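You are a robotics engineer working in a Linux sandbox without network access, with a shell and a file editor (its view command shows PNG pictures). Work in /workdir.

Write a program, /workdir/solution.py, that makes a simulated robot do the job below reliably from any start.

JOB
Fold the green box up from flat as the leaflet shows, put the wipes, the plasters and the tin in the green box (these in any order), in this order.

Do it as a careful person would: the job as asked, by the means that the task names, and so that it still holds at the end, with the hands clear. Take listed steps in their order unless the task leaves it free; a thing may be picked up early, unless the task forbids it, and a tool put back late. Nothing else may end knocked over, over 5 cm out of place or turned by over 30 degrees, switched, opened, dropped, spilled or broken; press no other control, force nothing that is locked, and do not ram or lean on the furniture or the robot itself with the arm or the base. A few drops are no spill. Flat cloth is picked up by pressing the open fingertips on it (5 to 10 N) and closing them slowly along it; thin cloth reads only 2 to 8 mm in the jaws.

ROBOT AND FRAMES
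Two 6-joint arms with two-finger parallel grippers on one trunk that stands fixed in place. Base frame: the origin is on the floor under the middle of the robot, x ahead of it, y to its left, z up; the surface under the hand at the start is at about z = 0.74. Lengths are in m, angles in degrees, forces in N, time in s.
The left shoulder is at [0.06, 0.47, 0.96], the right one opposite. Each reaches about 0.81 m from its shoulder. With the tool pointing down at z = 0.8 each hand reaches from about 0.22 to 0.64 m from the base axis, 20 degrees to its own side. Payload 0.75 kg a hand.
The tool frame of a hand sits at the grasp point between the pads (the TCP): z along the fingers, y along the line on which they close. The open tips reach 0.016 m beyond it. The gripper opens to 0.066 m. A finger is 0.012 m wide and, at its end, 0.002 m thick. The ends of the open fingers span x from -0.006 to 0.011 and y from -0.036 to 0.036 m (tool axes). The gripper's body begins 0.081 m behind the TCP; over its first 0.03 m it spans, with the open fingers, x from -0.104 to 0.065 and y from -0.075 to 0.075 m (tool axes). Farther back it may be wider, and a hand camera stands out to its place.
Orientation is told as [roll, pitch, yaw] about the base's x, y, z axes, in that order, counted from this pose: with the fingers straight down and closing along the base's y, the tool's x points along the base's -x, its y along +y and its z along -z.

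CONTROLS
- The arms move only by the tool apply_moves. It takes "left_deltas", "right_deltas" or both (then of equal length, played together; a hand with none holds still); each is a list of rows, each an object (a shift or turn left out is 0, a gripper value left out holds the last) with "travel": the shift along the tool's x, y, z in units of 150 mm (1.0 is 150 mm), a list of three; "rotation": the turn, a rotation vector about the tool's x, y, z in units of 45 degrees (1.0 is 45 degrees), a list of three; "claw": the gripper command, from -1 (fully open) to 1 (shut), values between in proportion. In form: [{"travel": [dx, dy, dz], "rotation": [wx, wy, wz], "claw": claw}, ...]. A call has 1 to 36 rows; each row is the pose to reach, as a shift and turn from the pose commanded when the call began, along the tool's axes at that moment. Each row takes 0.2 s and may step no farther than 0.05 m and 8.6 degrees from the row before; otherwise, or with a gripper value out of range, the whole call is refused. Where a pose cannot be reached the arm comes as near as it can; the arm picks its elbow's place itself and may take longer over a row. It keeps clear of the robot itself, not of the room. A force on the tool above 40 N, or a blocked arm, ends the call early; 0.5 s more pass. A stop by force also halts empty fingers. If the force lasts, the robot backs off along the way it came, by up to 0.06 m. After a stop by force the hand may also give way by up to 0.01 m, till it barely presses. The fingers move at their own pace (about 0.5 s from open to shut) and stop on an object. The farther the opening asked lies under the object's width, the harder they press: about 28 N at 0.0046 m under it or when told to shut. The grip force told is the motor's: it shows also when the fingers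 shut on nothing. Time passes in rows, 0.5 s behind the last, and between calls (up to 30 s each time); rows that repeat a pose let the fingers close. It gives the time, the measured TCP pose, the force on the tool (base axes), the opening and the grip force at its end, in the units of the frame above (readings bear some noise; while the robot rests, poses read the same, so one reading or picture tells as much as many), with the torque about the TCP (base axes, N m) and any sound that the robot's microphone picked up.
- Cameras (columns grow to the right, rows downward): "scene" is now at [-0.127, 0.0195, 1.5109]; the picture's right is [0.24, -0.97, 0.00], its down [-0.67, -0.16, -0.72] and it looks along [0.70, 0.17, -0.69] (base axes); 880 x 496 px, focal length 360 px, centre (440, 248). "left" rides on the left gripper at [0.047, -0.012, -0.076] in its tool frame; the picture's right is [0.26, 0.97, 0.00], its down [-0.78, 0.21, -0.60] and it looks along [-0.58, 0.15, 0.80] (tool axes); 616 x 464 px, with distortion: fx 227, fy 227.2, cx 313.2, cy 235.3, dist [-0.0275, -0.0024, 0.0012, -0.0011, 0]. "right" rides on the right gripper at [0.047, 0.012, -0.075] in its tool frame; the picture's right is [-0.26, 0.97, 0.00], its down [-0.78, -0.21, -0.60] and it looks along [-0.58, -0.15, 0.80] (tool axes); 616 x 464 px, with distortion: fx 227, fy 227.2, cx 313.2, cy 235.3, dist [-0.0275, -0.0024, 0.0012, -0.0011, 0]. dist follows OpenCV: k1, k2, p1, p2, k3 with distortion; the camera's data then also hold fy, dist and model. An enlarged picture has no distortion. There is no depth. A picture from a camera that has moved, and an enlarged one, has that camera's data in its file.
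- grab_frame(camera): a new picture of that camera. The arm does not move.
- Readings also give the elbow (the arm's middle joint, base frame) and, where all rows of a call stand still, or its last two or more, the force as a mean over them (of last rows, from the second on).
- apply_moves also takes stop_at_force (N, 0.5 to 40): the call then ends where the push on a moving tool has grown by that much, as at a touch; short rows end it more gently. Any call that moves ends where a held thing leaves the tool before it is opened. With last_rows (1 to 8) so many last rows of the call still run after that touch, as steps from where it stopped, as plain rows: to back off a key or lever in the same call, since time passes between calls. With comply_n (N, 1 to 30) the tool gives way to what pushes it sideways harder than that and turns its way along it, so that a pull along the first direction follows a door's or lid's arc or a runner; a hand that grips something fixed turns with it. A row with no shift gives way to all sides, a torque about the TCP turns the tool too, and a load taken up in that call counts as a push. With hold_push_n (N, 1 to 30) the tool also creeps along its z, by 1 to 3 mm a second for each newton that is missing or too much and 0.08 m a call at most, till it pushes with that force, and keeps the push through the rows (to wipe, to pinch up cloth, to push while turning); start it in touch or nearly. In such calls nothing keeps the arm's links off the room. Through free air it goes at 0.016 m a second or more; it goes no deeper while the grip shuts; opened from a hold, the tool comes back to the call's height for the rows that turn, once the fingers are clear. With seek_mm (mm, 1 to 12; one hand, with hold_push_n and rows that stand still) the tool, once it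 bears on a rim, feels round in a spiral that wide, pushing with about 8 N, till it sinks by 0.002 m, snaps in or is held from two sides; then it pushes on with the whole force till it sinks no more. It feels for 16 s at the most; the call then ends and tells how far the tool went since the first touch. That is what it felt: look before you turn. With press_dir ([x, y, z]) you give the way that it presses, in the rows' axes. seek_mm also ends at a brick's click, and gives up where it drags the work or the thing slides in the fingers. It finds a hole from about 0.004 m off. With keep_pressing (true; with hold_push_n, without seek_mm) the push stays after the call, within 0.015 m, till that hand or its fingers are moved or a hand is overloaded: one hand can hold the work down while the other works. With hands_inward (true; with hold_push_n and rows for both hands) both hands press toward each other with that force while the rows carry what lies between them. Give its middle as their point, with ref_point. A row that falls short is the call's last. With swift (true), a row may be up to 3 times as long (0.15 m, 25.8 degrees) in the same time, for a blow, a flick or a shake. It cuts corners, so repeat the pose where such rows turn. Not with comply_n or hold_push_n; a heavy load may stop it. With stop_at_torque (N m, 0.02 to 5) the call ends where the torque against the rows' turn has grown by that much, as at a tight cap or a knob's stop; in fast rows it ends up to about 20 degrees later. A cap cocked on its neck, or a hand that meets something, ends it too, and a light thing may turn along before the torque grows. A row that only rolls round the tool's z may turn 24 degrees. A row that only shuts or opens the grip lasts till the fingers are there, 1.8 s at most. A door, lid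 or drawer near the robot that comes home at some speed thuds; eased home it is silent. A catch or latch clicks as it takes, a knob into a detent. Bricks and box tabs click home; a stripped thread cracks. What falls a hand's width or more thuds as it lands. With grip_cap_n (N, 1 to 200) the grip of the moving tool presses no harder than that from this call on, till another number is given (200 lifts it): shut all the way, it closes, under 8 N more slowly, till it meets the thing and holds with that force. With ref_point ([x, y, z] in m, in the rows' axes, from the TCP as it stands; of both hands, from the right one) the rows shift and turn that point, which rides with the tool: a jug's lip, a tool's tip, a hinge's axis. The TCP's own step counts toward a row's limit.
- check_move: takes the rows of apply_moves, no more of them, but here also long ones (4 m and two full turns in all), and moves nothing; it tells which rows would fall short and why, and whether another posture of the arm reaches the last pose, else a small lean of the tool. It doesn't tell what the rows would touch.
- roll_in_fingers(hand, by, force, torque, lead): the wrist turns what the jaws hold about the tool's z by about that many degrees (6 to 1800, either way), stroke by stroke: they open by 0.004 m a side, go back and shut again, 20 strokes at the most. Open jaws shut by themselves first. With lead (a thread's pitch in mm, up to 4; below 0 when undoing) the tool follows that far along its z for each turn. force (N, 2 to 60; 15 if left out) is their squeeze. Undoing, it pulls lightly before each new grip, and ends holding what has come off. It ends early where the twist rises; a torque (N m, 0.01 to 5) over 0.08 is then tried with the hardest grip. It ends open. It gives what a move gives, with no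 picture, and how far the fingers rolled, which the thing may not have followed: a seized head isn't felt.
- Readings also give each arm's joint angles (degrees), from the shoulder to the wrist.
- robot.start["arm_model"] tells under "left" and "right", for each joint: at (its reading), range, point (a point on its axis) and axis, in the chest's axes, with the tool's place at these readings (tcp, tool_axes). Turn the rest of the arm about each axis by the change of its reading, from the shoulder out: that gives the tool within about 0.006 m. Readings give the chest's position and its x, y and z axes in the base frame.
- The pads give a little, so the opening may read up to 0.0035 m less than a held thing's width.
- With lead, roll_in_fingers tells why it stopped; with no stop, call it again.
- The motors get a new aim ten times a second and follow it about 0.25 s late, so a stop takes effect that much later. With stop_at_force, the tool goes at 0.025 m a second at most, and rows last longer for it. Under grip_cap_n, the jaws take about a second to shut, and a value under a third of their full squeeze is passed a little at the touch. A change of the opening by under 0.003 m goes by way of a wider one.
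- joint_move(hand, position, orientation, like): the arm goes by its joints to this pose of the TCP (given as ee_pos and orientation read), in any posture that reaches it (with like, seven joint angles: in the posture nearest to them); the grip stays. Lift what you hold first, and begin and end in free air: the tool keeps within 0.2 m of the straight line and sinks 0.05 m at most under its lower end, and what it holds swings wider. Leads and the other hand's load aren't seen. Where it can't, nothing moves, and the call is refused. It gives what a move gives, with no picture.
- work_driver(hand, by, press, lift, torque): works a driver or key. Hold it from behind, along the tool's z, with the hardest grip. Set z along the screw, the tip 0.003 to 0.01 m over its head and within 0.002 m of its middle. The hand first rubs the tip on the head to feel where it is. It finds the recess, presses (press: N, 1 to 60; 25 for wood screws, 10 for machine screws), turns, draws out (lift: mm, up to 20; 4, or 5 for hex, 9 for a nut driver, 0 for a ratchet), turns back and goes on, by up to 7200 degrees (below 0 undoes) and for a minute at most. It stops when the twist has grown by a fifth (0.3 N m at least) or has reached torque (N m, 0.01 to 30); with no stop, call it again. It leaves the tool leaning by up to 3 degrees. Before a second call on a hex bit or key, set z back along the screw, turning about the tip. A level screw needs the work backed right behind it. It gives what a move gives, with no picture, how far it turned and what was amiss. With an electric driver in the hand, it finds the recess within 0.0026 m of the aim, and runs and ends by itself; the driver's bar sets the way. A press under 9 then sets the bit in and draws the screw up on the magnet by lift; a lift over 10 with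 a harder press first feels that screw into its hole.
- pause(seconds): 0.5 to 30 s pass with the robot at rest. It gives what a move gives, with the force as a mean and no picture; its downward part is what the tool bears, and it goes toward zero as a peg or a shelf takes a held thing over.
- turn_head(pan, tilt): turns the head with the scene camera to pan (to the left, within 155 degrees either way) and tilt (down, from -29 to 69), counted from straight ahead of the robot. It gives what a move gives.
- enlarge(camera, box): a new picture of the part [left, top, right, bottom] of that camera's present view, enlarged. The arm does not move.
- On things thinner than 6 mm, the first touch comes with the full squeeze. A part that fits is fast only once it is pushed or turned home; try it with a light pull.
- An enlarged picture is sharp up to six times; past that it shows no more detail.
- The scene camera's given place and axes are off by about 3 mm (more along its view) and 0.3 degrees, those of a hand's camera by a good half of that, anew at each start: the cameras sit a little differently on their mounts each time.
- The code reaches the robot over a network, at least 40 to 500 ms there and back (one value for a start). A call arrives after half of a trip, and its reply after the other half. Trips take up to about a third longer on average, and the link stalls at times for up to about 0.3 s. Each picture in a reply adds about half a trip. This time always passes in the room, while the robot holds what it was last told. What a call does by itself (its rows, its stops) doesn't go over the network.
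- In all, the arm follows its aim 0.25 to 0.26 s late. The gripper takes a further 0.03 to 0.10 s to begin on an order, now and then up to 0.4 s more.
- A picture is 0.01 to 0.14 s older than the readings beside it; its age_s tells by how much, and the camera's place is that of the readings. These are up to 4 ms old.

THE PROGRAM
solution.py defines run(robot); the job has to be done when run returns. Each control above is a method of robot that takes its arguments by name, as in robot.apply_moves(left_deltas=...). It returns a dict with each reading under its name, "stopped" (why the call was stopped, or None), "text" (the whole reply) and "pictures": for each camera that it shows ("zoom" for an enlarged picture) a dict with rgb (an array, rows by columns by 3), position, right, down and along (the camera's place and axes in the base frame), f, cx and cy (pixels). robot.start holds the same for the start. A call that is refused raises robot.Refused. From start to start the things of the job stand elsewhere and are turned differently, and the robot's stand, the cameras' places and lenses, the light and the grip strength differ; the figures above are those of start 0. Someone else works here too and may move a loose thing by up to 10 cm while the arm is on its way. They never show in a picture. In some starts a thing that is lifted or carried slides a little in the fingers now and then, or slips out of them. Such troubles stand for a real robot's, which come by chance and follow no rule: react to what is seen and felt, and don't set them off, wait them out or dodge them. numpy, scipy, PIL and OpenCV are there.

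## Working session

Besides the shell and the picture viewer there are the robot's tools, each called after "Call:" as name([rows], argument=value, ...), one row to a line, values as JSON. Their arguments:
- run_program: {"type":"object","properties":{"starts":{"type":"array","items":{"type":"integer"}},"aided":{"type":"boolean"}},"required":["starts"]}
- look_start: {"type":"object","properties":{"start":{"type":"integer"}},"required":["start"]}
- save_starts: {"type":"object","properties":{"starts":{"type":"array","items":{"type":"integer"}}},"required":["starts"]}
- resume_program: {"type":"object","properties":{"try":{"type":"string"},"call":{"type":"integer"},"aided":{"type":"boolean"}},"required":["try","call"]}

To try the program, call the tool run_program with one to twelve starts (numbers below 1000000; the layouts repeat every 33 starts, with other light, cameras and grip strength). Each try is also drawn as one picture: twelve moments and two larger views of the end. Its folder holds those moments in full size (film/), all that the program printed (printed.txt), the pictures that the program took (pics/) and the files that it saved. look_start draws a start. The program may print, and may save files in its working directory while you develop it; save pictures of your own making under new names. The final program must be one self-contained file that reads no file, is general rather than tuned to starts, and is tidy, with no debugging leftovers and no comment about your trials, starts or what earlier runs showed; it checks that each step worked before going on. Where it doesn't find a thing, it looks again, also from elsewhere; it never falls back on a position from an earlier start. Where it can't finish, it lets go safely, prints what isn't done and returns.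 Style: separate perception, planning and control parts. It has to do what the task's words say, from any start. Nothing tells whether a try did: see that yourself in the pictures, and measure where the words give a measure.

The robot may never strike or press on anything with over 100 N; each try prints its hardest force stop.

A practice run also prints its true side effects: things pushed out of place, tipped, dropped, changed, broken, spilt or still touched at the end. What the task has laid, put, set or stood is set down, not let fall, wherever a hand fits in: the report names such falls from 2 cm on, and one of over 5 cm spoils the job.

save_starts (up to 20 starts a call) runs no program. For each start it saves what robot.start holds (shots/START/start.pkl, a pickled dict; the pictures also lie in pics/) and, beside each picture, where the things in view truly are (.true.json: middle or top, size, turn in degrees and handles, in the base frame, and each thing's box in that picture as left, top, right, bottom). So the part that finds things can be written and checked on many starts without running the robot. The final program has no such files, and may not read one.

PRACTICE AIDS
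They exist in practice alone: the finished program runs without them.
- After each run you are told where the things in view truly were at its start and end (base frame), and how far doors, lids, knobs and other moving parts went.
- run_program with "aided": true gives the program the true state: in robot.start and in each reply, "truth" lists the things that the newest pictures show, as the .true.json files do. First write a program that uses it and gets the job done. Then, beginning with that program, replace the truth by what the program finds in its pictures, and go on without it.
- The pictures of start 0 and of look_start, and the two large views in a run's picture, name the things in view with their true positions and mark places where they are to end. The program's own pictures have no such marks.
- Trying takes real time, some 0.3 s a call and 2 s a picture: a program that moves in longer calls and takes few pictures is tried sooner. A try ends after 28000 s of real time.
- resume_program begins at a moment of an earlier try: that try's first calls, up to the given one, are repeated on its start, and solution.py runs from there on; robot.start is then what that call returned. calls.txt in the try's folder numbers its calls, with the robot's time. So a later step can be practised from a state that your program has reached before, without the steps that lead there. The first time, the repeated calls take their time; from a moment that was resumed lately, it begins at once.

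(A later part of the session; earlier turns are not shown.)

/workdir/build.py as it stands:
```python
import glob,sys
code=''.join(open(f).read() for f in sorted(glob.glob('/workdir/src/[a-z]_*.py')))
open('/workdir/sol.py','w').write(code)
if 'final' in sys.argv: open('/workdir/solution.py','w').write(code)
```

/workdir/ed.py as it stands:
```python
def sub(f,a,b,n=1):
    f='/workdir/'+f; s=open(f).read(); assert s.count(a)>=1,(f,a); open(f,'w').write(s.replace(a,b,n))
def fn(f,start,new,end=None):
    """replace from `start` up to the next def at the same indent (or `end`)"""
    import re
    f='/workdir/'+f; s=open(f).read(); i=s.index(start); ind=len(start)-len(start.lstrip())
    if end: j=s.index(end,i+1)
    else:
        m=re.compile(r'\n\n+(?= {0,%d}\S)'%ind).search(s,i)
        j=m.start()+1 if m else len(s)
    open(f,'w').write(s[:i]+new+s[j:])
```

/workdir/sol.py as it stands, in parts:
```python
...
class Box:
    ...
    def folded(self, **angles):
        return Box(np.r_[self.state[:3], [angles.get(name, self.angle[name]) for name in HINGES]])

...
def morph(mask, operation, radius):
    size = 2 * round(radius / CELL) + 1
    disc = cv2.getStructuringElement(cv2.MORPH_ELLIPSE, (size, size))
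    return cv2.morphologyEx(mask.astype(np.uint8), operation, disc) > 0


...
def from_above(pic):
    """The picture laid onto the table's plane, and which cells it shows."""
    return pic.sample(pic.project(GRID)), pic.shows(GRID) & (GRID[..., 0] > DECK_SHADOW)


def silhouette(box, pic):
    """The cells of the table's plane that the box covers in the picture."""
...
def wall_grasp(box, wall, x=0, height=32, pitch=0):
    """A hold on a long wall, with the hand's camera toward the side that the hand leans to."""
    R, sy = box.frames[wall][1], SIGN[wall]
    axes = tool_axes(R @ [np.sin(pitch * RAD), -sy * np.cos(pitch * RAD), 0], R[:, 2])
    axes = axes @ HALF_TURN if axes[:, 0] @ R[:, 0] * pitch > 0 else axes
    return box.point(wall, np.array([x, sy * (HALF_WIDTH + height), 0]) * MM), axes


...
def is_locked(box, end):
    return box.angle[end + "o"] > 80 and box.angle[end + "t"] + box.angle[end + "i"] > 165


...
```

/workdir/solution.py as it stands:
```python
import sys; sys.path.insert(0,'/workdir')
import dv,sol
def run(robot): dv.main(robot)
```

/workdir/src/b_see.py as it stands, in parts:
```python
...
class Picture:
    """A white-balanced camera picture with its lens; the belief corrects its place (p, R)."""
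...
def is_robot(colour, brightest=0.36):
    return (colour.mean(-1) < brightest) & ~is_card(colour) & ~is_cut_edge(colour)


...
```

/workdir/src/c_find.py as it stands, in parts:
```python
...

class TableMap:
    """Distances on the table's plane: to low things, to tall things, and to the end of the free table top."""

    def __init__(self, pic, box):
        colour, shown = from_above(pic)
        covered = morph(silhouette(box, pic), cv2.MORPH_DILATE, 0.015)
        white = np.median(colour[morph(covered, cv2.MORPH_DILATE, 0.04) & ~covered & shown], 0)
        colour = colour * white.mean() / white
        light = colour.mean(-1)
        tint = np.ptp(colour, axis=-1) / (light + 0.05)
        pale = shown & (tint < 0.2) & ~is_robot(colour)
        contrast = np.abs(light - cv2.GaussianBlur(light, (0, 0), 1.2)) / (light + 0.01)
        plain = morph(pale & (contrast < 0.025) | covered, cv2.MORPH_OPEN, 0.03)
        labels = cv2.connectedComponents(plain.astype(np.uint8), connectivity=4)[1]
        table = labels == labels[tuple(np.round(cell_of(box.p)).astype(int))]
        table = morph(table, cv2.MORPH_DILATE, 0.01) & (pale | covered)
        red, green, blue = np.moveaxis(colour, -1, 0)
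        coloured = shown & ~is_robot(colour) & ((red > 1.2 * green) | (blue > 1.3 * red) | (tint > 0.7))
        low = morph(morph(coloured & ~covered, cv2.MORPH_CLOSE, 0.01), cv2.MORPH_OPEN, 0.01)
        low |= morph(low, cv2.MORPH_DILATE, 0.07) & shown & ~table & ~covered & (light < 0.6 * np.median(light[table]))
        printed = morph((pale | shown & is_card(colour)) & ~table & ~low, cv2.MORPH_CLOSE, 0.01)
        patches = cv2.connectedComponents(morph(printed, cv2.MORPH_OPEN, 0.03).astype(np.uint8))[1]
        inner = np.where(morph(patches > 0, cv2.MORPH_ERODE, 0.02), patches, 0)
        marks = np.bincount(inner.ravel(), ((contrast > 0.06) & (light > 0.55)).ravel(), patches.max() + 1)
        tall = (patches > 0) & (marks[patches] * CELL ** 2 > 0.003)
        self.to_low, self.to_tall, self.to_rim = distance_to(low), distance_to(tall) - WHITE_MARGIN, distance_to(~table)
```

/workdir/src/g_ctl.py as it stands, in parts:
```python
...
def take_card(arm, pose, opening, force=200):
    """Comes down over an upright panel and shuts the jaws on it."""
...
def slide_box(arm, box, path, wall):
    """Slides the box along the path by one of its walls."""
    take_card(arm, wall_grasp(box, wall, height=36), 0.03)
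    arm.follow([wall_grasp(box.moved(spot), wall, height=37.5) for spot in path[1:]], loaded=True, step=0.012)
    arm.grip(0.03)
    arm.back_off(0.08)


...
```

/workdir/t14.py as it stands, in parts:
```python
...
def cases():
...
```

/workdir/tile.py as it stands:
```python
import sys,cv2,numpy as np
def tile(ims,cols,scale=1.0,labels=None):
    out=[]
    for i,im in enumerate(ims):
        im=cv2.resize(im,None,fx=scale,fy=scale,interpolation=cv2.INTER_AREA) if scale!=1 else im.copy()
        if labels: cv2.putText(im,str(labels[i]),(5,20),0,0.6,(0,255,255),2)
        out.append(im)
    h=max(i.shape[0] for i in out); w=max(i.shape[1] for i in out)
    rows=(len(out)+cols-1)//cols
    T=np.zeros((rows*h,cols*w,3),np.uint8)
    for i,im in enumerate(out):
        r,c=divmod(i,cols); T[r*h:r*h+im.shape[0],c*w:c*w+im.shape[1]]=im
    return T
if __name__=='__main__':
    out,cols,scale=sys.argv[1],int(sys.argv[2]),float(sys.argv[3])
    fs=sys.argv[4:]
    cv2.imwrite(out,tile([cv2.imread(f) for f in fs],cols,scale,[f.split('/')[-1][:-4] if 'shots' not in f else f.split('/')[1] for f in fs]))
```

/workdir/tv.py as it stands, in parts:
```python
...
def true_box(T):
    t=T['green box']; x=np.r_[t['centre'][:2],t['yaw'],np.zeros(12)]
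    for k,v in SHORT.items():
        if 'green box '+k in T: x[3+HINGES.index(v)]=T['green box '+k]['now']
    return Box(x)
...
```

```bash
cd /workdir; cat > t15.py <<'E'
from t14 import *
for name,j,T in cases():
    pic=Picture(j,'scene'); box=true_box(T)
    colour, shown = from_above(pic)
    covered = morph(silhouette(box, pic), cv2.MORPH_DILATE, 0.015)
    ring=morph(covered, cv2.MORPH_DILATE, 0.04) & ~covered & shown
    w=np.median(colour[ring],0)
    ring2=morph(covered, cv2.MORPH_DILATE, 0.08) & ~covered & shown &~is_robot(colour)
    c=colour[ring2]; l=c.mean(1); c=c[(l>0.6*np.percentile(l,80))]
    w2=np.median(c/c.mean(1,keepdims=True),0)
    print(name,(w/w.mean()).round(2),round(float(w.mean()),2),w2.round(2), end=' | ')
E
python3 t15.py; python3 t14.py 5009 2018 5003 5010; grep -n "class Picture" -A42 src/b_see.py
```

```text
10 [1.   0.99 1.  ] 1.05 [1.   1.   1.01] | 14 [1.01 0.99 1.  ] 1.18 [1.01 0.99 1.  ] | 20 [1.   1.   1.01] 1.1 [0.99 1.   1.01] | 25 [0.99 1.   1.02] 1.13 [0.99 1.   1.01] | 31 [1.01 0.99 1.01] 1.18 [1.   0.99 1.01] | 7 [0.99 1.   1.01] 1.1 [0.99 1.   1.01] | 34 [1.   0.99 1.  ] 1.1 [1.   0.99 1.01] | 35 [0.99 0.98 1.02] 1.18 [0.99 0.98 1.03] | 37 [1.01 0.98 1.01] 1.17 [1.   0.98 1.02] | 43 [1.   0.99 1.01] 1.01 [0.99 1.   1.01] | 54 [1.01 0.98 1.01] 1.19 [1.01 0.99 1.01] | 62 [0.98 0.99 1.03] 1.13 [0.98 0.99 1.03] | 1985 [1.01 0.98 1.01] 1.17 [1.01 0.99 1.01] | 1988 [1.01 0.99 1.  ] 1.22 [1.01 0.99 1.  ] | 1990 [1.   0.99 1.01] 1.01 [0.99 1.   1.01] | 1991 [0.99 0.99 1.01] 1.12 [0.99 1.   1.02] | 1992 [0.98 0.97 1.05] 1.19 [0.98 0.98 1.05] | 1993 [0.99 0.98 1.03] 1.13 [0.99 0.98 1.03] | 1995 [1.   0.99 1.  ] 1.21 [1.   0.99 1.01] | 1996 [1.   0.99 1.01] 1.14 [1.   1.   1.01] | 1997 [1.   0.99 1.  ] 1.23 [1.   0.99 1.  ] | 1998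 [1.01 0.99 1.  ] 1.17 [1.   0.99 1.01] | 1999 [1.01 0.99 1.  ] 1.15 [1.01 0.99 1.  ] | 2002 [1.   0.99 1.02] 1.2 [1.   0.99 1.02] | 2003 [1.01 0.99 1.  ] 1.18 [1.01 0.99 1.  ] | 2004 [1.   0.99 1.01] 1.23 [1.01 0.99 1.01] | 2006 [0.98 0.99 1.04] 1.14 [0.98 0.99 1.04] | 2007 [1.   0.99 1.  ] 1.11 [1.01 0.99 1.  ] | 2008 [1.   0.99 1.01] 1.15 [1.   0.99 1.01] | 2010 [1.   0.99 1.01] 1.19 [1.   0.99 1.01] | 2012 [0.97 0.98 1.05] 1.24 [0.97 0.98 1.05] | 2018 [0.95 0.97 1.08] 1.15 [0.95 0.97 1.08] | 5000 [1.   0.99 1.01] 1.15 [1.   0.99 1.01] | 5001 [1.01 0.99 1.  ] 1.03 [1.   0.99 1.01] | 5002 [1.   0.99 1.  ] 1.12 [1.   0.99 1.01] | 5003 [1.01 0.99 1.  ] 1.11 [1.01 1.   0.99] | 5004 [1.   1.   1.01] 1.05 [1. 1. 1.] | 5005 [0.96 0.99 1.06] 1.13 [0.96 0.99 1.05] | 5006 [1.01 0.99 1.  ] 1.15 [1.01 0.99 1.  ] | 5007 [0.99 0.99 1.02] 1.11 [1. 1. 1.] | 5008 [1.   0.99 1.01] 1.11 [1. 1. 1.] | 5009 [1.07 1.01 0.93] 1.08 [1.01 1.   1.  ] | 5010 [1.   0.99 1.  ] 1.12 [1.   0.99 1.  ] | 5011 [1.02 1.   0.98] 1.03 [0.99 1.   1.01] | 5012 [1.   0.99 1.  ] 1.07 [1. 1. 1.] | 5013 [1.02 0.99 0.99] 1.21 [1.02 0.99 0.99] | 5014 [1.01 0.99 1.  ] 1.14 [1.01 1.   0.99] | 5015 [1.   0.98 1.02] 1.26 [1.   0.98 1.02] | 5016 [1.   0.99 1.02] 1.12 [1.   0.99 1.01] | 5017 [1.   1.01 0.99] 1.03 [0.99 1.   1.01] | 5018 [0.99 0.98 1.02] 1.11 [0.99 0.98 1.03] | 5019 [0.99 0.99 1.01] 1.12 [1.   0.99 1.01] | 10 [ -6 -10 -15 -10 -15 -13 -15] goods 294 | 14 [ -9  -9  -9 -13 -13 -13  -5] goods 319 | 20 [-25 -15 -13 -13 -15 -13  -9] goods 299 | 25 [-15 -27 -13 -15 -15 -15 -15] goods 282 | 31 [ -6  -9 -13  -9 -13 -13   0] goods 302 | 7 [-15 -10 -13 -13 -13 -15  -4] goods 313 | 34 [-15 -52 -13  -6  -6  -2   1] goods 314 | 35 [-10 -62 -30 -25 -15 -27 -15] goods 320 | 37 [-34 -15 -15 -15 -15 -25 -25] goods 273 |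 43 [-10 -10 -10 -10 -10 -10 -10] goods 300 | 54 [-15 -25 -25 -25 -25 -15 -15] goods 292 | 62 [-51 -15 -15 -13  -9  -9   0] goods 308 | 1985 [-27 -30 -15  -9 -15 -15   0] goods 298 | 1988 [-13 -25 -27 -27 -25 -27 -25] goods 288 | 1990 [ -4 -13  -5 -10  -5  -9  -6] goods 304 | 1991 [ -4 -13 -13 -15  -9  -9  -6] goods 300 | 1992 [  0  -6  -6  -9 -13  -6  -6] goods 294 | 1993 [-5 -9 -9 -9 -9 -9 -9] goods 291 | 1995  goods 312 | 1996 [-46 -30  -9  -9  -6  -9   1] goods 311 | 1997 [ -9 -15 -13 -13  -9 -13 -13] goods 293 | 1998 [-15 -27 -25 -25 -15 -15 -13] goods 298 | 1999 [-15 -31 -25 -25 -25 -25 -10] goods 292 | 2002 [-35 -45 -15  -9 -13 -13   5] goods 293 | 2003 [-15 -13 -25 -27 -25 -27 -15] goods 293 | 2004 [-15  -2  -2  -2  -6  -4  10] goods 308 | 2006 [-10 -35 -31 -31 -31 -31 -27] goods 277 | 2007 [ -9  -9 -15 -15 -15 -15  -6] goods 309 | 2008 [-10 -13 -13 -13 -15 -13 -15] goods 280 | 2010 [-15 -13  -9 -15  -9 -13  -5] goods 293 | 2012 [-25  -9  -9  -9  -9  -6   5] goods 306 | 2018 [-34 -30 -31 -25 -27 -25  -5] goods 291 | 5000  goods 273 | 5001  goods 371 | 5002  goods 293 | 5003  goods 387 | 5004  goods 291 | 5005  goods 292 | 5006  goods 393 | 5007  goods 326 | 5008  goods 354 | 5009  goods 24 | 5010 [-10 -25  -9 -15 -38 -40  -9] goods 309 | 5011  goods 328 | 5012  goods 323 | 5013  goods 296 | 5014  goods 304 | 5015  goods 305 | 5016  goods 307 | 5017  goods 286 | 5018  goods 333 | 5019  goods 330 | 7:class Picture:
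8-    """A white-balanced camera picture with its lens; the belief corrects its place (p, R)."""
9-
10-    def __init__(self, data, source, reading=None):
11-        self.source, self.reading = source, reading
12-        self.told_p = np.array(data["position"], float)
13-        self.told_R = Rotation.from_matrix(np.array([data["right"], data["down"], data["along"]]).T).as_matrix()
14-        self.p, self.R = self.told_p, self.told_R
15-        self.f = np.array([data["f"], data.get("fy", data["f"])])
16-        self.c = np.array([data["cx"], data["cy"]]) - 0.5
17-        self.k = np.array(data.get("dist", np.zeros(5)), float)
18-        image = cv2.GaussianBlur(data["rgb"].astype(np.float32), (0, 0), 0.6)
19-        pixels = image[::4, ::4].reshape(-1, 3)
20-        darkest = pixels.min(1)
21-        pale = pixels[(darkest > 0.7 * pixels.max(1)) & (darkest > 0.6 * np.percentile(darkest, 97))]
22-        white = np.median(pale, 0) if len(pale) > 100 else np.full(3, 170.0)
23-        self.colour = (image / white).astype(np.float32)
24-
25-    def project(self, P):
26-        Q = (P - self.p) @ self.R
27-        z = np.maximum(Q[..., 2], 0.01)
28-        x, y, k = Q[..., 0] / z, Q[..., 1] / z, self.k
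29-        r2 = np.minimum(x * x + y * y, 4.0)
30-        gain = 1 + k[0] * r2 + k[1] * r2 * r2
31-        return np.stack([x * gain + 2 * k[2] * x * y + k[3] * (r2 + 2 * x * x),
32-                         y * gain + k[2] * (r2 + 2 * y * y) + 2 * k[3] * x * y], -1) * self.f + self.c
33-
34-    def shows(self, P, margin=5):
35-        Q, uv = (P - self.p) @ self.R, self.project(P)
36-        size = np.array(self.colour.shape[1::-1])
37-        return ((Q[..., 2] > 0.015) & (np.hypot(Q[..., 0], Q[..., 1]) < 1.8 * Q[..., 2])
38-                & ((uv > margin) & (uv < size - 1 - margin)).all(-1))
39-
40-    def sample(self, uv):
41-        return cv2.remap(self.colour, uv.astype(np.float32), None, cv2.INTER_LINEAR)
42-
43-
44-def is_card(colour):
45-    r, g, b = np.moveaxis(colour, -1, 0)
46-    return (g - r > 0.11 * (g + r + 0.1)) & (g > b)
47-
48-
49-def is_cut_edge(colour):
```

View /workdir/v/a.png

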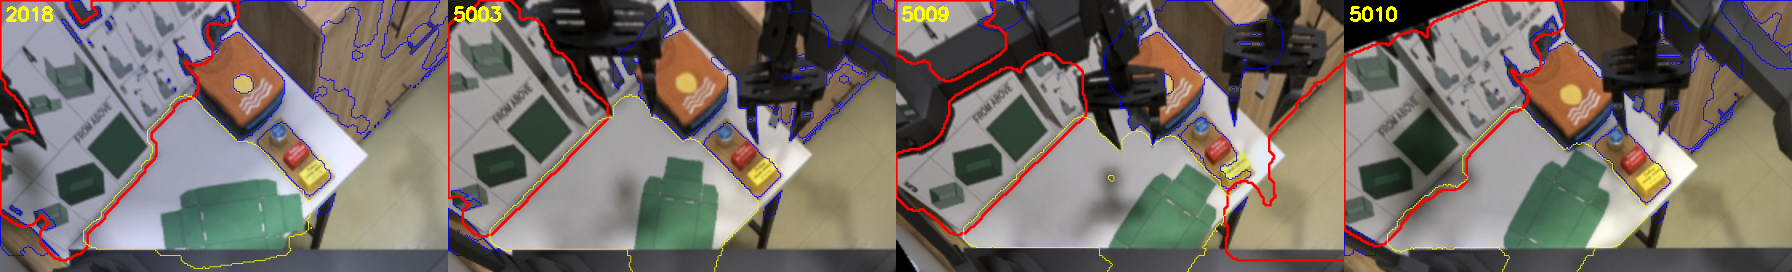

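```bash
cd /workdir; cat > e1.py <<'E'
from ed import *
sub('src/c_find.py','''        white = np.median(colour[morph(covered, cv2.MORPH_DILATE, 0.04) & ~covered & shown], 0)
        colour = colour * white.mean() / white
''','''        colour = colour / white_of(colour[morph(covered, cv2.MORPH_DILATE, 0.08) & ~covered & shown & ~is_robot(colour)])
''')
sub('src/c_find.py','''class TableMap:''','''def white_of(colours):
    """The usual cast of the lighter ones among the colours."""
    light = colours.mean(1, keepdims=True)
    return np.median((colours / light)[light[:, 0] > 0.6 * np.percentile(light, 80)], 0)


class TableMap:''')
sub('src/g_ctl.py','''    """Slides the box along the path by one of its walls."""
    take_card(arm, wall_grasp(box, wall, height=36), 0.03)
''','''    """Slides the box along the path by one of its walls, held a little more upright so that the crease keeps its set."""
    take_card(arm, wall_grasp(box, wall, height=36), 0.03)
    box = box.folded(**{wall: box.angle[wall] + 5 * (box.angle[wall] < 82 and not any(is_locked(box, end) for end in "LR"))})
''')
E
python3 e1.py; python3 build.py; python3 t14.py | tr '|' '\n' | awk '{print $1,$NF}' | sort -k2 -n | head -4
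(python3 t2.py $(seq 0 16) > v/p1.txt 2>&1 & python3 t2.py $(seq 17 32) > v/p2.txt 2>&1; wait); grep '!\|NOROUTE\|Trace' v/p1.txt v/p2.txt; cat v/p1.txt | cut -c1-260 | head -40
```

```text
  
37 273
5000 273
2006 277
0 6s >0(0.36,0.45,-45 m18) >F(0.36,0.39,-60 m30) >F(0.39,0.33,30 m37) >F(0.35,0.41,-60 m40) >F(0.33,0.18,-135 m16) tiL >F(0.32,0.26,-255 m23) tiR >F(0.29,0.21,-270 m31) tuR14 >F(0.32,0.20,-105 m36) tuL9 t:l s270 p12 r0 m33/22 (58,-12) p:l s0 p-12 r0 m63/22 (4,
1 6s >0(0.37,0.36,-53 m19) >F(0.31,0.25,97 m35) >F(0.38,0.21,37 m25) >B(0.31,0.30,-53 m24) >B(0.35,0.22,-98 m13) tiL >F(0.37,0.21,-278 m21) tiR >F(0.29,0.15,-278 m39) tuR9 >B(0.31,0.13,-98 m42) tuL9 t:l s150 p12 r0 m29/22 (58,-12) p:l s180 p12 r0 m25/22 (4,15)
2 7s >0(0.36,0.34,-63 m19) >F(0.37,0.23,72 m27) >F(0.37,0.19,267 m22) tiL >B(0.37,0.11,72 m39) tiR >F(0.34,0.11,87 m41) tuR9 >F(0.31,0.11,252 m42) tuL9 >B(0.30,0.08,282 m40) t:r s90 p0 r0 m32/22 (58,-12) p:r s180 p-24 r0 m38/22 (4,15) w:l s180 p-34 r0 m34/22 (
3 5s >0(0.40,0.28,-67 m26) >F(0.38,0.21,-97 m32) tiL >F(0.44,0.22,-112 m42) tiR >F(0.34,0.16,-82 m42) tuL9 >F(0.34,0.10,53 m42) tuR9 t:l s0 p-34 r0 m34/22 (58,-12) p:l s0 p-34 r0 m32/22 (4,15) w:r s0 p24 r0 m41/21 (-48,0)
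4 4s >0(0.38,0.26,-75 m25) >F(0.36,0.16,-105 m25) tiL >F(0.41,0.22,-105 m29) tiR >B(0.32,0.14,-90 m41) tuL9 >F(0.32,0.11,75 m46) tuR9 t:l s330 p-34 r0 m32/22 (58,-12) p:l s0 p-34 r0 m35/22 (4,15) w:r s180 p-24 r0 m69/20 (-48,0)
5 8s >0(0.37,0.25,-82 m28) >F(0.34,0.21,-112 m41) >F(0.34,0.04,-142 m27) tiL >F(0.35,0.13,-277 m21) tiR >F(0.31,0.10,-277 m38) tuR9 >F(0.34,0.07,-127 m41) tuL9 >F(0.32,0.13,-202 m40) t:l s0 p-34 r0 m40/22 (58,-12) p:l s0 p-24 r0 m25/22 (4,15) w:r s0 p34 r0 m43
6 8s >-65(0.44,0.12,-92 m23) >F(0.50,0.24,-47 m30) >B(0.51,0.16,118 m36) >B(0.48,0.17,58 m41) tiL >B(0.42,0.10,73 m42) tiR tuR9 >B(0.42,0.08,-77 m45) tuL9 >F(0.39,0.04,-62 m47) t:r s90 p0 r0 m80/22 (58,-12) p:r s0 p12 r0 m65/22 (4,15) w:r s0 p24 r0 m40/22 (-48
7 9s >F(0.41,0.28,-5 m26) >B(0.51,0.15,55 m24) tiL tiR >B(0.47,0.12,70 m45) tuR14 >B(0.42,0.09,-80 m48) tuL9 >F(0.39,0.03,-65 m40) t:r s90 p0 r0 m76/22 (58,-12) p:r s0 p12 r0 m49/22 (4,15) w:r s0 p24 r0 m39/22 (-48,0)
8 9s >0(0.41,0.29,-63 m28) >F(0.38,0.20,-108 m36) tiL >F(0.42,0.26,-108 m40) tiR >F(0.35,0.17,-93 m40) tuL9 >F(0.35,0.12,42 m40) tuR9 >F(0.35,0.12,72 m41) t:l s0 p-34 r0 m36/22 (58,-12) p:l s0 p-24 r0 m23/22 (4,15) >F(0.33,0.12,102 m41) w:r s180 p-24 r0 m55/22
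9 5s >F(0.37,0.12,-105 m32) tiL >B(0.38,0.09,-285 m39) tiR tuR9 >F(0.35,0.06,-135 m47) tuL9 >F(0.32,0.04,-75 m41) t:r s90 p-24 r0 m24/22 (58,-12) p:r s180 p12 r0 m31/22 (4,15) w:r s180 p-24 r0 m69/22 (-48,0)
10 10s >-65(0.42,0.16,-125 m31) >0(0.36,0.14,-125 m31) >F(0.39,0.16,-80 m29) >B(0.48,0.19,55 m24) tiL tiR >B(0.42,0.14,55 m49) tuR9 >F(0.42,0.07,-80 m43) tuL9 >F(0.41,0.02,-80 m42) t:r s90 p0 r0 m62/22 (58,-12) p:r s0 p24 r0 m47/22 (4,15) NOGRASP wipes
11 6s >0(0.40,0.29,-65 m25) >F(0.34,0.27,-65 m26) tiL >B(0.40,0.21,-275 m39) tiR >F(0.33,0.18,-275 m41) tuR9 >F(0.31,0.17,-110 m41) tuL9 t:l s0 p-34 r0 m27/22 (58,-12) p:l s180 p24 r0 m30/22 (4,15) w:l s0 p-24 r0 m32/22 (-48,0)
12 8s >0(0.40,0.30,-68 m27) tiL >F(0.45,0.31,-98 m41) tiR >F(0.34,0.19,-113 m45) tuL14 >F(0.36,0.18,52 m47) tuR14 >F(0.36,0.18,67 m48) t:l s0 p-24 r0 m24/22 (58,-12) p:l s0 p-24 r0 m28/22 (4,15) w:l s0 p-34 r0 m39/22 (-48,0)
13 9s >0(0.36,0.24,-13 m23) >F(0.32,0.18,32 m33) >F(0.41,0.19,-88 m33) tiL >F(0.42,0.18,-268 m41) tiR >F(0.35,0.12,-268 m45) tuR9 >F(0.35,0.03,-133 m46) tuL9 >F(0.36,0.04,-178 m41) t:r s90 p-24 r0 m21/22 (58,-12) p:r s180 p12 r0 m33/22 (4,15) w:r s0 p24 r0 m58
14 9s >0(0.38,0.20,-57 m39) >F(0.35,0.14,18 m34) >F(0.38,0.12,-102 m46) tiL >B(0.38,0.12,-282 m46) tiR >F(0.33,0.11,-267 m41) tuR9 >F(0.35,0.05,-132 m42) tuL9 >F(0.35,0.00,-72 m41) t:r s270 p0 r0 m78/22 (58,-12) p:r s0 p0 r0 m24/22 (4,15) w:r s180 p-12 r-19 m4
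15 7s >0(0.47,0.25,-83 m30) >F(0.41,0.22,-158 m24) >B(0.49,0.16,-308 m35) tiR tiL >B(0.47,0.12,-293 m42) tuR14 >B(0.43,0.12,-458 m53) tuL9 >F(0.41,0.03,-428 m42) t:r s90 p0 r0 m45/22 (58,-12) p:r s0 p24 r0 m71/22 (4,15) w:r s0 p24 r0 m51/22 (-48,0)
16 6s >0(0.37,0.37,-21 m19) >F(0.37,0.25,69 m22) >B(0.42,0.23,69 m23) tiL >F(0.39,0.22,84 m30) tiR >F(0.31,0.14,84 m47) tuR9 >F(0.34,0.11,234 m46) tuL9 t:l s330 p-24 r0 m37/22 (58,-12) p:l s0 p-24 r0 m41/22 (4,15) w:l s0 p-24 r0 m26/14 (-48,0)
```

```bash
cd /workdir; cat > e1.py <<'E'
from ed import *
sub('src/g_ctl.py','''    box = box.folded(**{wall: box.angle[wall] + 5 * (box.angle[wall] < 82 and not any(is_locked(box, end) for end in "LR"))})
''','''    if box.angle[wall] < 82 and not any(is_locked(box, end) for end in "LR"):
        box = box.folded(**{wall: box.angle[wall] + 5})
''')
E
python3 e1.py; python3 build.py final; python3 -m pyflakes solution.py 2>&1 | head; python3 -c "import solution; print('ok')"; mkdir -p keep; cp solution.py keep/sol_100.py
```

```text
python3.13: No module named pyflakes
ok
```

Call:
run_program(starts=[2994,2975,2980,2995,2972,2970,2971,2984,2990,2976])

```text
start 2994: the program ran to its end; ended at 1454 s after 954 calls; force stops 3, the hardest at 42 N; side effects: none; picture: runs/101_start2994/film.png
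truly, at the start (base frame, m): green box middle [0.303, 0.175, 0.741], turned -72.0 degrees; wipes middle [0.453, -0.158, 0.762], turned -54.0 degrees; green box inside top [0.307, 0.177, 0.743], turned -72.0 degrees; plasters middle [0.515, -0.107, 0.759], turned -51.0 degrees; tin middle [0.577, -0.057, 0.761], turned -51.0 degrees; green box right inner wall middle [0.362, -0.007, 0.741], turned to 0.0 degrees (shut 90.0, open 0.0); green box right wall top middle [0.352, 0.023, 0.741], turned to 0.0 degrees (shut 90.0, open 0.0); green box right front ear middle [0.255, 0.032, 0.741], turned to 0.0 degrees (shut 90.0, open 0.0); green box right outer wall middle [0.342, 0.054, 0.741], turned to 0.0 degrees (shut 90.0, open 0.0); green box back wall middle [0.389, 0.203, 0.741], turned to 0.0 degrees (shut 90.0, open 0.0); green box front wall middle [0.216, 0.148, 0.741], turned to 0.0 degrees (shut 90.0, open 0.0); small bamboo board middle [0.519, -0.104, 0.743], turned -51.0 degrees; green box right back ear middle [0.425, 0.087, 0.741], turned to 0.0 degrees (shut 90.0, open 0.0); green box left outer wall middle [0.264, 0.297, 0.741], turned to 0.0 degrees (shut 90.0, open 0.0); green box left back ear middle [0.35, 0.319, 0.741], turned to 0.0 degrees (shut 90.0, open 0.0); green box left front ear middle [0.18, 0.264, 0.741], turned to 0.0 degrees (shut 90.0, open 0.0)
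truly, at the end (base frame, m): green box middle [0.345, 0.026, 0.741], turned 46.0 degrees; wipes middle [0.318, -0.002, 0.758], turned -43.0 degrees; green box inside top [0.342, 0.028, 0.743], turned 46.0 degrees; plasters middle [0.347, 0.05, 0.755], turned -50.0 degrees; tin middle [0.396, 0.063, 0.757], turned -36.0 degrees; box leaflet middle [0.456, 0.577, 0.873], turned -48.0 degrees
truly, parts that move: green box right inner wall turns from 90 (shut) to 0 (open) degrees: 0 at the start, 0 to 110 on the way, 98.8 at the end; green box right wall top turns from 90 (shut) to 0 (open) degrees: 0 at the start, 0 to 99 on the way, 80.4 at the end; green box right front ear turns from 90 (shut) to 0 (open) degrees: 0 at the start, -4.7 to 150 on the way, 89.5 at the end; green box right outer wall turns from 90 (shut) to 0 (open) degrees: 0 at the start, 0 to 94.3 on the way, 89.6 at the end; green box back wall turns from 90 (shut) to 0 (open) degrees: 0 at the start, 0 to 137.7 on the way, 87.1 at the end; green box front wall turns from 90 (shut) to 0 (open) degrees: 0 at the start, 0 to 139.5 on the way, 88.8 at the end; green box right back ear turns from 90 (shut) to 0 (open) degrees: 0 at the start, -2.6 to 150 on the way, 89.5 at the end; green box left outer wall turns from 90 (shut) to 0 (open) degrees: 0 at the start, 0 to 94.7 on the way, 89.5 at the end
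   5 s  calibrating the left arm
  24 s  pinch B
  52 s  pinch B
  77 s  pinch B
 104 s  pinch B
Interrupted (pinch B): stopped in row 5 (left hand): the force on the tool passed its limit at 40 N (the readings are from after the stop); the commanded pose is now the measured one
 144 s  pinch B
 170 s  raise B
 208 s  bend B
 230 s  pinch F
 258 s  pinch F
 284 s  pinch F
 317 s  pinch F
 346 s  raise F
 365 s  bend F
 392 s  ear RF
 435 s  ear LF
 462 s  ear LB
 504 s  ear RB
 544 s  tip L
Interrupted (tip L): a pose was not reached
 580 s  tip L
 630 s  tip R
 668 s  calibrating the right arm
 694 s  tuck L
 791 s  tuck L
Interrupted (tuck L): stopped in row 2 (left hand): the force on the tool passed its limit at 41 N (the readings are from after the stop); the commanded pose is now the measured one
 877 s  ear LF
Interrupted (ear LF): no card between the fingers
 908 s  ear LF
Interrupted (ear LF): no card between the fingers
 956 s  tuck L
Interrupted (tuck L): stopped in row 3 (left hand): the force on the tool passed its limit at 42 N (the readings are from after the stop); the commanded pose is now the measured one
1038 s  tuck L
1136 s  tuck L
1238 s  tuck R
1317 s  packing the tin
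1360 s  packing the plasters
1372 s  packing the plasters
1407 s  packing the wipes
Done: the box is folded and holds all three goods.

start 2975: the program ran to its end; ended at 909 s after 683 calls; force stops 0; side effects: none; picture: runs/101_start2975/film.png
truly, at the start (base frame, m): green box middle [0.307, 0.175, 0.741], turned -82.0 degrees; wipes middle [0.439, -0.076, 0.762], turned -51.0 degrees; green box inside top [0.311, 0.176, 0.743], turned -82.0 degrees; plasters middle [0.498, -0.022, 0.759], turned -48.0 degrees; tin middle [0.557, 0.032, 0.761], turned -48.0 degrees; green box left back ear middle [0.378, 0.309, 0.741], turned to 0.0 degrees (shut 90.0, open 0.0); green box right inner wall middle [0.335, -0.014, 0.741], turned to 0.0 degrees (shut 90.0, open 0.0); green box right wall top middle [0.33, 0.017, 0.741], turned to 0.0 degrees (shut 90.0, open 0.0); green box right outer wall middle [0.326, 0.049, 0.741], turned to 0.0 degrees (shut 90.0, open 0.0); green box back wall middle [0.397, 0.188, 0.741], turned to 0.0 degrees (shut 90.0, open 0.0); green box left outer wall middle [0.289, 0.302, 0.741], turned to 0.0 degrees (shut 90.0, open 0.0); green box left wall top middle [0.284, 0.334, 0.741], turned to 0.0 degrees (shut 90.0, open 0.0); green box right front ear middle [0.237, 0.042, 0.741], turned to 0.0 degrees (shut 90.0, open 0.0); green box left inner wall middle [0.28, 0.365, 0.741], turned to 0.0 degrees (shut 90.0, open 0.0); green box right back ear middle [0.413, 0.067, 0.741], turned to 0.0 degrees (shut 90.0, open 0.0); small bamboo board middle [0.502, -0.019, 0.743], turned -48.0 degrees
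truly, at the end (base frame, m): green box middle [0.332, 0.114, 0.741], turned -5.0 degrees; wipes middle [0.294, 0.12, 0.758], turned -93.0 degrees; green box inside top [0.332, 0.118, 0.743], turned -5.0 degrees; plasters middle [0.354, 0.132, 0.755], turned 84.0 degrees; tin middle [0.396, 0.097, 0.757], turned 6.0 degrees; box leaflet middle [0.437, 0.623, 0.873], turned -42.0 degrees; green box back wall middle [0.338, 0.177, 0.771], turned to 87.3 degrees (shut 90.0, open 0.0)
truly, parts that move: green box left back ear turns from 90 (shut) to 0 (open) degrees: 0 at the start, -2.9 to 150.3 on the way, 89.5 at the end; green box right inner wall turns from 90 (shut) to 0 (open) degrees: 0 at the start, -0.1 to 108.9 on the way, 97.9 at the end; green box right wall top turns from 90 (shut) to 0 (open) degrees: 0 at the start, -0.1 to 99.1 on the way, 81.3 at the end; green box right outer wall turns from 90 (shut) to 0 (open) degrees: 0 at the start, -0.1 to 94.6 on the way, 89.5 at the end; green box back wall turns from 90 (shut) to 0 (open) degrees: 0 at the start, 0 to 138 on the way, 87.3 at the end; green box left outer wall turns from 90 (shut) to 0 (open) degrees: 0 at the start, 0 to 94.4 on the way, 89.6 at the end; green box left wall top turns from 90 (shut) to 0 (open) degrees: 0 at the start, -0.1 to 99.9 on the way, 80 at the end; green box right front ear turns from 90 (shut) to 0 (open) degrees: 0 at the start, -6.9 to 150.1 on the way, 89.5 at the end
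   4 s  calibrating the left arm
  40 s  pinch B
  62 s  pinch B
  87 s  pinch B
 110 s  raise B
 125 s  bend B
 146 s  pinch F
Interrupted (pinch F): a pose was not reached
 188 s  pinch F
 215 s  pinch F
 236 s  pinch F
 260 s  raise F
 276 s  bend F
 301 s  ear RF
 320 s  ear LF
 356 s  ear LB
 373 s  ear RB
 407 s  tip L
Interrupted (tip L): a pose was not reached
 440 s  tip L
Interrupted (tip L): a pose was not reached
 480 s  tip L
Interrupted (tip L): a pose was not reached
 522 s  tip L
 555 s  tip R
 597 s  calibrating the right arm
 624 s  tuck R
 729 s  tuck L
 798 s  packing the tin
 826 s  packing the plasters
 848 s  packing the wipes
 865 s  packing the wipes
Done: the box is folded and holds all three goods.

start 2980: the program ran to its end; ended at 974 s after 658 calls; force stops 0; side effects: none; picture: runs/101_start2980/film.png
truly, at the start (base frame, m): green box middle [0.378, -0.051, 0.741], turned -125.0 degrees; wipes middle [0.214, -0.338, 0.762], turned -89.0 degrees; green box inside top [0.381, -0.053, 0.743], turned -125.0 degrees; plasters middle [0.294, -0.331, 0.759], turned -86.0 degrees; tin middle [0.374, -0.325, 0.761], turned -85.0 degrees; green box front wall middle [0.304, 0.002, 0.741], turned to 0.0 degrees (shut 90.0, open 0.0); green box right front ear middle [0.235, -0.099, 0.741], turned to 0.0 degrees (shut 90.0, open 0.0); green box right outer wall middle [0.304, -0.155, 0.741], turned to 0.0 degrees (shut 90.0, open 0.0); green box left front ear middle [0.376, 0.101, 0.741], turned to 0.0 degrees (shut 90.0, open 0.0); small bamboo board middle [0.299, -0.331, 0.743], turned -85.0 degrees; green box right wall top middle [0.286, -0.181, 0.741], turned to 0.0 degrees (shut 90.0, open 0.0);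 green box left outer wall middle [0.452, 0.053, 0.741], turned to 0.0 degrees (shut 90.0, open 0.0); green box back wall middle [0.452, -0.103, 0.741], turned to 0.0 degrees (shut 90.0, open 0.0); green box right inner wall middle [0.267, -0.207, 0.741], turned to 0.0 degrees (shut 90.0, open 0.0); green box left wall top middle [0.471, 0.08, 0.741], turned to 0.0 degrees (shut 90.0, open 0.0); green box right back ear middle [0.38, -0.202, 0.741], turned to 0.0 degrees (shut 90.0, open 0.0)
truly, at the end (base frame, m): green box middle [0.415, 0.011, 0.741], turned 1.0 degrees; wipes middle [0.456, 0.016, 0.758], turned -90.0 degrees; green box inside top [0.414, 0.015, 0.743], turned 1.0 degrees; plasters middle [0.395, -0.003, 0.755], turned -103.0 degrees; tin middle [0.353, 0.025, 0.757], turned 110.0 degrees; small bamboo board middle [0.299, -0.331, 0.743], turned -85.0 degrees; orange t-shirt middle [0.537, -0.331, 0.792], its own corners (two of the hem, then the upper outer ends) [[0.646, -0.306, 0.795], [0.644, -0.381, 0.79], [0.566, -0.399, 0.791], [0.567, -0.267, 0.793]], the middle of its top edge [0.648, -0.328, 0.791], 28% lying open; teal-banded bottle middle [0.215, 0.74, 0.785], turned 0.0 degrees; black-banded bottle middle [0.145, 0.715, 0.785], turned 0.0 degrees; folded blue t-shirt middle [0.545, -0.342, 0.771], turned -89.0 degrees; folded blue t-shirt middle [0.555, -0.338, 0.75], turned -91.0 degrees; red-banded bottle middle [0.145, 0.79, 0.785], turned 0.0 degrees; black plug middle [0.518, -0.749, 0.806], turned 0.0 degrees; yellow plug middle [0.56, -0.712, 0.806], turned 0.0 degrees
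truly, parts that move: green box front wall turns from 90 (shut) to 0 (open) degrees: 0 at the start, 0 to 135.5 on the way, 87.8 at the end; green box right front ear turns from 90 (shut) to 0 (open) degrees: 0 at the start, -1.3 to 150.3 on the way, 89.5 at the end; green box right outer wall turns from 90 (shut) to 0 (open) degrees: 0 at the start, 0 to 92.8 on the way, 89.5 at the end; green box left front ear turns from 90 (shut) to 0 (open) degrees: 0 at the start, -1.8 to 149.7 on the way, 89.5 at the end; green box right wall top turns from 90 (shut) to 0 (open) degrees: 0 at the start, -0.1 to 100.1 on the way, 83 at the end; green box left outer wall turns from 90 (shut) to 0 (open) degrees: 0 at the start, 0 to 94.4 on the way, 89.6 at the end; green box back wall turns from 90 (shut) to 0 (open) degrees: 0 at the start, 0 to 137.1 on the way, 88.3 at the end; green box right inner wall turns from 90 (shut) to 0 (open) degrees: 0 at the start, -0.1 to 98.8 on the way, 96.3 at the end
   5 s  calibrating the left arm
  49 s  pinch F
  82 s  pinch F
 107 s  pinch F
 134 s  raise F
 175 s  bend F
 230 s  pinch B
 260 s  pinch B
 289 s  pinch B
 315 s  raise B
 335 s  bend B
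 357 s  ear RF
 379 s  ear LB
 426 s  ear LF
 451 s  ear RB
 494 s  tip L
 544 s  tip R
 583 s  calibrating the right arm
 606 s  tuck L
 711 s  tuck R
 783 s  packing the tin
 805 s  packing the tin
 845 s  packing the plasters
 875 s  packing the wipes
 875 s  pulling the wipes within reach
 890 s  packing the wipes
Interrupted (pack the wipes): a pose was not reached
 920 s  packing the wipes
Done: the box is folded and holds all three goods.

start 2995: the program ran to its end; ended at 784 s after 611 calls; force stops 1, the hardest at 42 N; side effects: none; picture: runs/101_start2995/film.png
truly, at the start (base frame, m): green box middle [0.339, 0.281, 0.741], turned -53.0 degrees; wipes middle [0.507, -0.059, 0.762], turned -50.0 degrees; green box inside top [0.343, 0.283, 0.743], turned -53.0 degrees; plasters middle [0.565, -0.004, 0.759], turned -46.0 degrees; tin middle [0.622, 0.051, 0.761], turned -46.0 degrees; green box back wall middle [0.412, 0.335, 0.741], turned to 0.0 degrees (shut 90.0, open 0.0); green box right front ear middle [0.341, 0.129, 0.741], turned to 0.0 degrees (shut 90.0, open 0.0); green box left back ear middle [0.338, 0.432, 0.741], turned to 0.0 degrees (shut 90.0, open 0.0); green box right inner wall middle [0.454, 0.127, 0.741], turned to 0.0 degrees (shut 90.0, open 0.0); green box right wall top middle [0.435, 0.152, 0.741], turned to 0.0 degrees (shut 90.0, open 0.0); green box left outer wall middle [0.263, 0.383, 0.741], turned to 0.0 degrees (shut 90.0, open 0.0); green box right back ear middle [0.484, 0.236, 0.741], turned to 0.0 degrees (shut 90.0, open 0.0); small bamboo board middle [0.568, 0.0, 0.743], turned -46.0 degrees; green box right outer wall middle [0.415, 0.178, 0.741], turned to 0.0 degrees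 (shut 90.0, open 0.0); green box left wall top middle [0.244, 0.409, 0.741], turned to 0.0 degrees (shut 90.0, open 0.0); green box left inner wall middle [0.225, 0.434, 0.741], turned to 0.0 degrees (shut 90.0, open 0.0)
truly, at the end (base frame, m): green box middle [0.345, 0.077, 0.741], turned 135.0 degrees; wipes middle [0.376, 0.049, 0.758], turned -134.0 degrees; green box inside top [0.342, 0.074, 0.743], turned 135.0 degrees; plasters middle [0.322, 0.08, 0.755], turned -134.0 degrees; tin middle [0.307, 0.13, 0.757], turned 149.0 degrees; box leaflet middle [0.508, 0.693, 0.873], turned -44.0 degrees; green box right wall top middle [0.278, 0.144, 0.8], turned to 80.3 degrees (shut 90.0, open 0.0); green box right front ear middle [0.303, 0.169, 0.77], turned to 89.5 degrees (shut 90.0, open 0.0)
truly, parts that move: green box back wall turns from 90 (shut) to 0 (open) degrees: 0 at the start, 0 to 140.6 on the way, 87.1 at the end; green box right front ear turns from 90 (shut) to 0 (open) degrees: 0 at the start, -4.5 to 151.1 on the way, 89.5 at the end; green box left back ear turns from 90 (shut) to 0 (open) degrees: 0 at the start, -6.1 to 149.6 on the way, 89.5 at the end; green box right inner wall turns from 90 (shut) to 0 (open) degrees: 0 at the start, -0.1 to 109.4 on the way, 98.9 at the end; green box right wall top turns from 90 (shut) to 0 (open) degrees: 0 at the start, -0.1 to 99.7 on the way, 80.3 at the end; green box left outer wall turns from 90 (shut) to 0 (open) degrees: 0 at the start, 0 to 94.5 on the way, 89.5 at the end; green box right back ear turns from 90 (shut) to 0 (open) degrees: 0 at the start, -6.1 to 150.5 on the way, 89.5 at the end; green box right outer wall turns from 90 (shut) to 0 (open) degrees: 0 at the start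, 0 to 94.9 on the way, 89.6 at the end
   5 s  calibrating the left arm
  19 s  pinch B
  44 s  pinch B
  68 s  pinch B
  89 s  pinch B
 112 s  bend B
 152 s  pinch F
 175 s  pinch F
 198 s  pinch F
 224 s  bend F
 250 s  ear RF
 268 s  ear LB
 290 s  ear RB
 310 s  ear LF
 347 s  tip L
 372 s  tip R
 415 s  calibrating the right arm
 437 s  tuck L
 535 s  tuck R
 611 s  packing the tin
 629 s  packing the tin
Interrupted (pack the tin): stopped in row 8 (left hand): the held thing left the tool; the commanded pose is now the measured one
 658 s  packing the tin
 683 s  packing the plasters
 710 s  packing the wipes
 737 s  packing the wipes
 752 s  packing the wipes
Done: the box is folded and holds all three goods.

start 2972: the program ran to its end; ended at 866 s after 625 calls; force stops 0; side effects: none; picture: runs/101_start2972/film.png
truly, at the start (base frame, m): green box middle [0.281, 0.187, 0.741], turned -63.0 degrees; wipes middle [0.522, -0.015, 0.762], turned 139.0 degrees; green box inside top [0.284, 0.188, 0.743], turned -63.0 degrees; plasters middle [0.474, -0.079, 0.759], turned 143.0 degrees; tin middle [0.426, -0.143, 0.761], turned 143.0 degrees; green box right inner wall middle [0.368, 0.016, 0.741], turned to 0.0 degrees (shut 90.0, open 0.0); small bamboo board middle [0.471, -0.083, 0.743], turned 143.0 degrees; green box right wall top middle [0.353, 0.044, 0.741], turned to 0.0 degrees (shut 90.0, open 0.0); green box right front ear middle [0.257, 0.037, 0.741], turned to 0.0 degrees (shut 90.0, open 0.0); green box back wall middle [0.362, 0.228, 0.741], turned to 0.0 degrees (shut 90.0, open 0.0); green box right outer wall middle [0.339, 0.073, 0.741], turned to 0.0 degrees (shut 90.0, open 0.0); green box right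 back ear middle [0.416, 0.118, 0.741], turned to 0.0 degrees (shut 90.0, open 0.0); green box left back ear middle [0.305, 0.336, 0.741], turned to 0.0 degrees (shut 90.0, open 0.0); green box left outer wall middle [0.223, 0.3, 0.741], turned to 0.0 degrees (shut 90.0, open 0.0); green box front wall middle [0.2, 0.145, 0.741], turned to 0.0 degrees (shut 90.0, open 0.0); orange t-shirt middle [0.614, 0.145, 0.792], its own corners (two of the hem, then the upper outer ends) [[0.673, 0.241, 0.795], [0.725, 0.186, 0.79], [0.682, 0.118, 0.791], [0.589, 0.212, 0.793]], the middle of its top edge [0.69, 0.226, 0.791], 28% lying open
truly, at the end (base frame, m): green box middle [0.318, 0.073, 0.741], turned -64.0 degrees; wipes middle [0.3, 0.109, 0.758], turned 23.0 degrees; green box inside top [0.321, 0.075, 0.743], turned -64.0 degrees; plasters middle [0.337, 0.058, 0.755], turned -164.0 degrees; tin middle [0.334, 0.009, 0.757], turned 25.0 degrees; box leaflet middle [0.409, 0.675, 0.873], turned -44.0 degrees; green box left wall top middle [0.277, 0.159, 0.8], turned to 81.4 degrees (shut 90.0, open 0.0)
truly, parts that move: green box right inner wall turns from 90 (shut) to 0 (open) degrees: 0 at the start, -0.1 to 98.8 on the way, 98.8 at the end; green box right wall top turns from 90 (shut) to 0 (open) degrees: 0 at the start, -0.1 to 100 on the way, 80.4 at the end; green box right front ear turns from 90 (shut) to 0 (open) degrees: 0 at the start, -4.7 to 150 on the way, 89.5 at the end; green box back wall turns from 90 (shut) to 0 (open) degrees: 0 at the start, 0 to 139.4 on the way, 88.4 at the end; green box right outer wall turns from 90 (shut) to 0 (open) degrees: 0 at the start, 0 to 94.5 on the way, 89.6 at the end; green box right back ear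 turns from 90 (shut) to 0 (open) degrees: 0 at the start, -5.6 to 150 on the way, 89.5 at the end; green box left back ear turns from 90 (shut) to 0 (open) degrees: 0 at the start, -5.6 to 150 on the way, 89.5 at the end; green box left outer wall turns from 90 (shut) to 0 (open) degrees: 0 at the start, 0 to 94.7 on the way, 89.6 at the end
   5 s  calibrating the left arm
  21 s  pinch B
  49 s  pinch B
  77 s  pinch B
 103 s  raise B
 136 s  bend B
 178 s  pinch F
 204 s  pinch F
 228 s  pinch F
 256 s  bend F
 279 s  ear LF
 314 s  ear RF
 333 s  ear LB
 371 s  ear RB
 408 s  tip L
 463 s  tip R
 503 s  calibrating the right arm
 527 s  tuck L
 645 s  tuck R
 709 s  packing the tin
 733 s  packing the tin
 771 s  packing the plasters
 807 s  packing the wipes
Done: the box is folded and holds all three goods.

start 2970: the program ran to its end; ended at 841 s after 606 calls; force stops 1, the hardest at 40 N; side effects: none; picture: runs/101_start2970/film.png
truly, at the start (base frame, m): green box middle [0.318, 0.36, 0.741], turned -45.0 degrees; wipes middle [0.413, 0.022, 0.762], turned -51.0 degrees; green box inside top [0.321, 0.363, 0.743], turned -45.0 degrees; plasters middle [0.471, 0.076, 0.759], turned -48.0 degrees; tin middle [0.53, 0.13, 0.761], turned -47.0 degrees; small bamboo board middle [0.475, 0.079, 0.743], turned -47.0 degrees; green box right front ear middle [0.342, 0.211, 0.741], turned to 0.0 degrees (shut 90.0, open 0.0); green box right inner wall middle [0.454, 0.225, 0.741], turned to 0.0 degrees (shut 90.0, open 0.0); green box left outer wall middle [0.228, 0.45, 0.741], turned to 0.0 degrees (shut 90.0, open 0.0); green box left back ear middle [0.295, 0.51, 0.741], turned to 0.0 degrees (shut 90.0, open 0.0);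 green box left wall top middle [0.205, 0.473, 0.741], turned to 0.0 degrees (shut 90.0, open 0.0); green box right wall top middle [0.431, 0.247, 0.741], turned to 0.0 degrees (shut 90.0, open 0.0); green box back wall middle [0.382, 0.424, 0.741], turned to 0.0 degrees (shut 90.0, open 0.0); green box left front ear middle [0.169, 0.383, 0.741], turned to 0.0 degrees (shut 90.0, open 0.0); green box left inner wall middle [0.182, 0.495, 0.741], turned to 0.0 degrees (shut 90.0, open 0.0); green box front wall middle [0.254, 0.296, 0.741], turned to 0.0 degrees (shut 90.0, open 0.0)
truly, at the end (base frame, m): green box middle [0.332, 0.154, 0.741], turned 49.0 degrees; wipes middle [0.308, 0.126, 0.758], turned 139.0 degrees; green box inside top [0.329, 0.157, 0.743], turned 49.0 degrees; plasters middle [0.328, 0.181, 0.755], turned -39.0 degrees; tin middle [0.38, 0.198, 0.757], turned -94.0 degrees; box leaflet middle [0.423, 0.745, 0.873], turned -43.0 degrees; green box right wall top middle [0.394, 0.227, 0.8], turned to 80.7 degrees (shut 90.0, open 0.0); green box right back ear middle [0.368, 0.249, 0.77], turned to 89.5 degrees (shut 90.0, open 0.0); green box right outer wall middle [0.396, 0.229, 0.771], turned to 89.6 degrees (shut 90.0, open 0.0); green box right inner wall middle [0.392, 0.224, 0.772], turned to 98.5 degrees (shut 90.0, open 0.0); green box back wall middle [0.285, 0.195, 0.771], turned to 89.4 degrees (shut 90.0, open 0.0)
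truly, parts that move: green box right front ear turns from 90 (shut) to 0 (open) degrees: 0 at the start, -4.8 to 153 on the way, 89.5 at the end; green box right inner wall turns from 90 (shut) to 0 (open) degrees: 0 at the start, -0.1 to 109.8 on the way, 98.5 at the end; green box left outer wall turns from 90 (shut) to 0 (open) degrees: 0 at the start, 0 to 92.3 on the way, 89.5 at the end; green box left back ear turns from 90 (shut) to 0 (open) degrees: 0 at the start, -7.7 to 150.1 on the way, 89.5 at the end; green box left wall top turns from 90 (shut) to 0 (open) degrees: 0 at the start, 0 to 100.1 on the way, 84.1 at the end; green box right wall top turns from 90 (shut) to 0 (open) degrees: 0 at the start, -0.1 to 99.1 on the way, 80.7 at the end; green box back wall turns from 90 (shut) to 0 (open) degrees: 0 at the start, 0 to 141.7 on the way, 89.4 at the end; green box left front ear turns from 90 (shut) to 0 (open) degrees: 0 at the start, -4.8 to 153.3 on the way, 89.5 at the end
   5 s  calibrating the left arm
  52 s  pinch B
  79 s  pinch B
 104 s  pinch B
 129 s  raise B
 145 s  bend B
Interrupted: out of reach
 195 s  pinch F
Interrupted (pinch F): stopped in row 3 (left hand): the force on the tool passed its limit at 40 N (the readings are from after the stop); the commanded pose is now the measured one
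 231 s  pinch F
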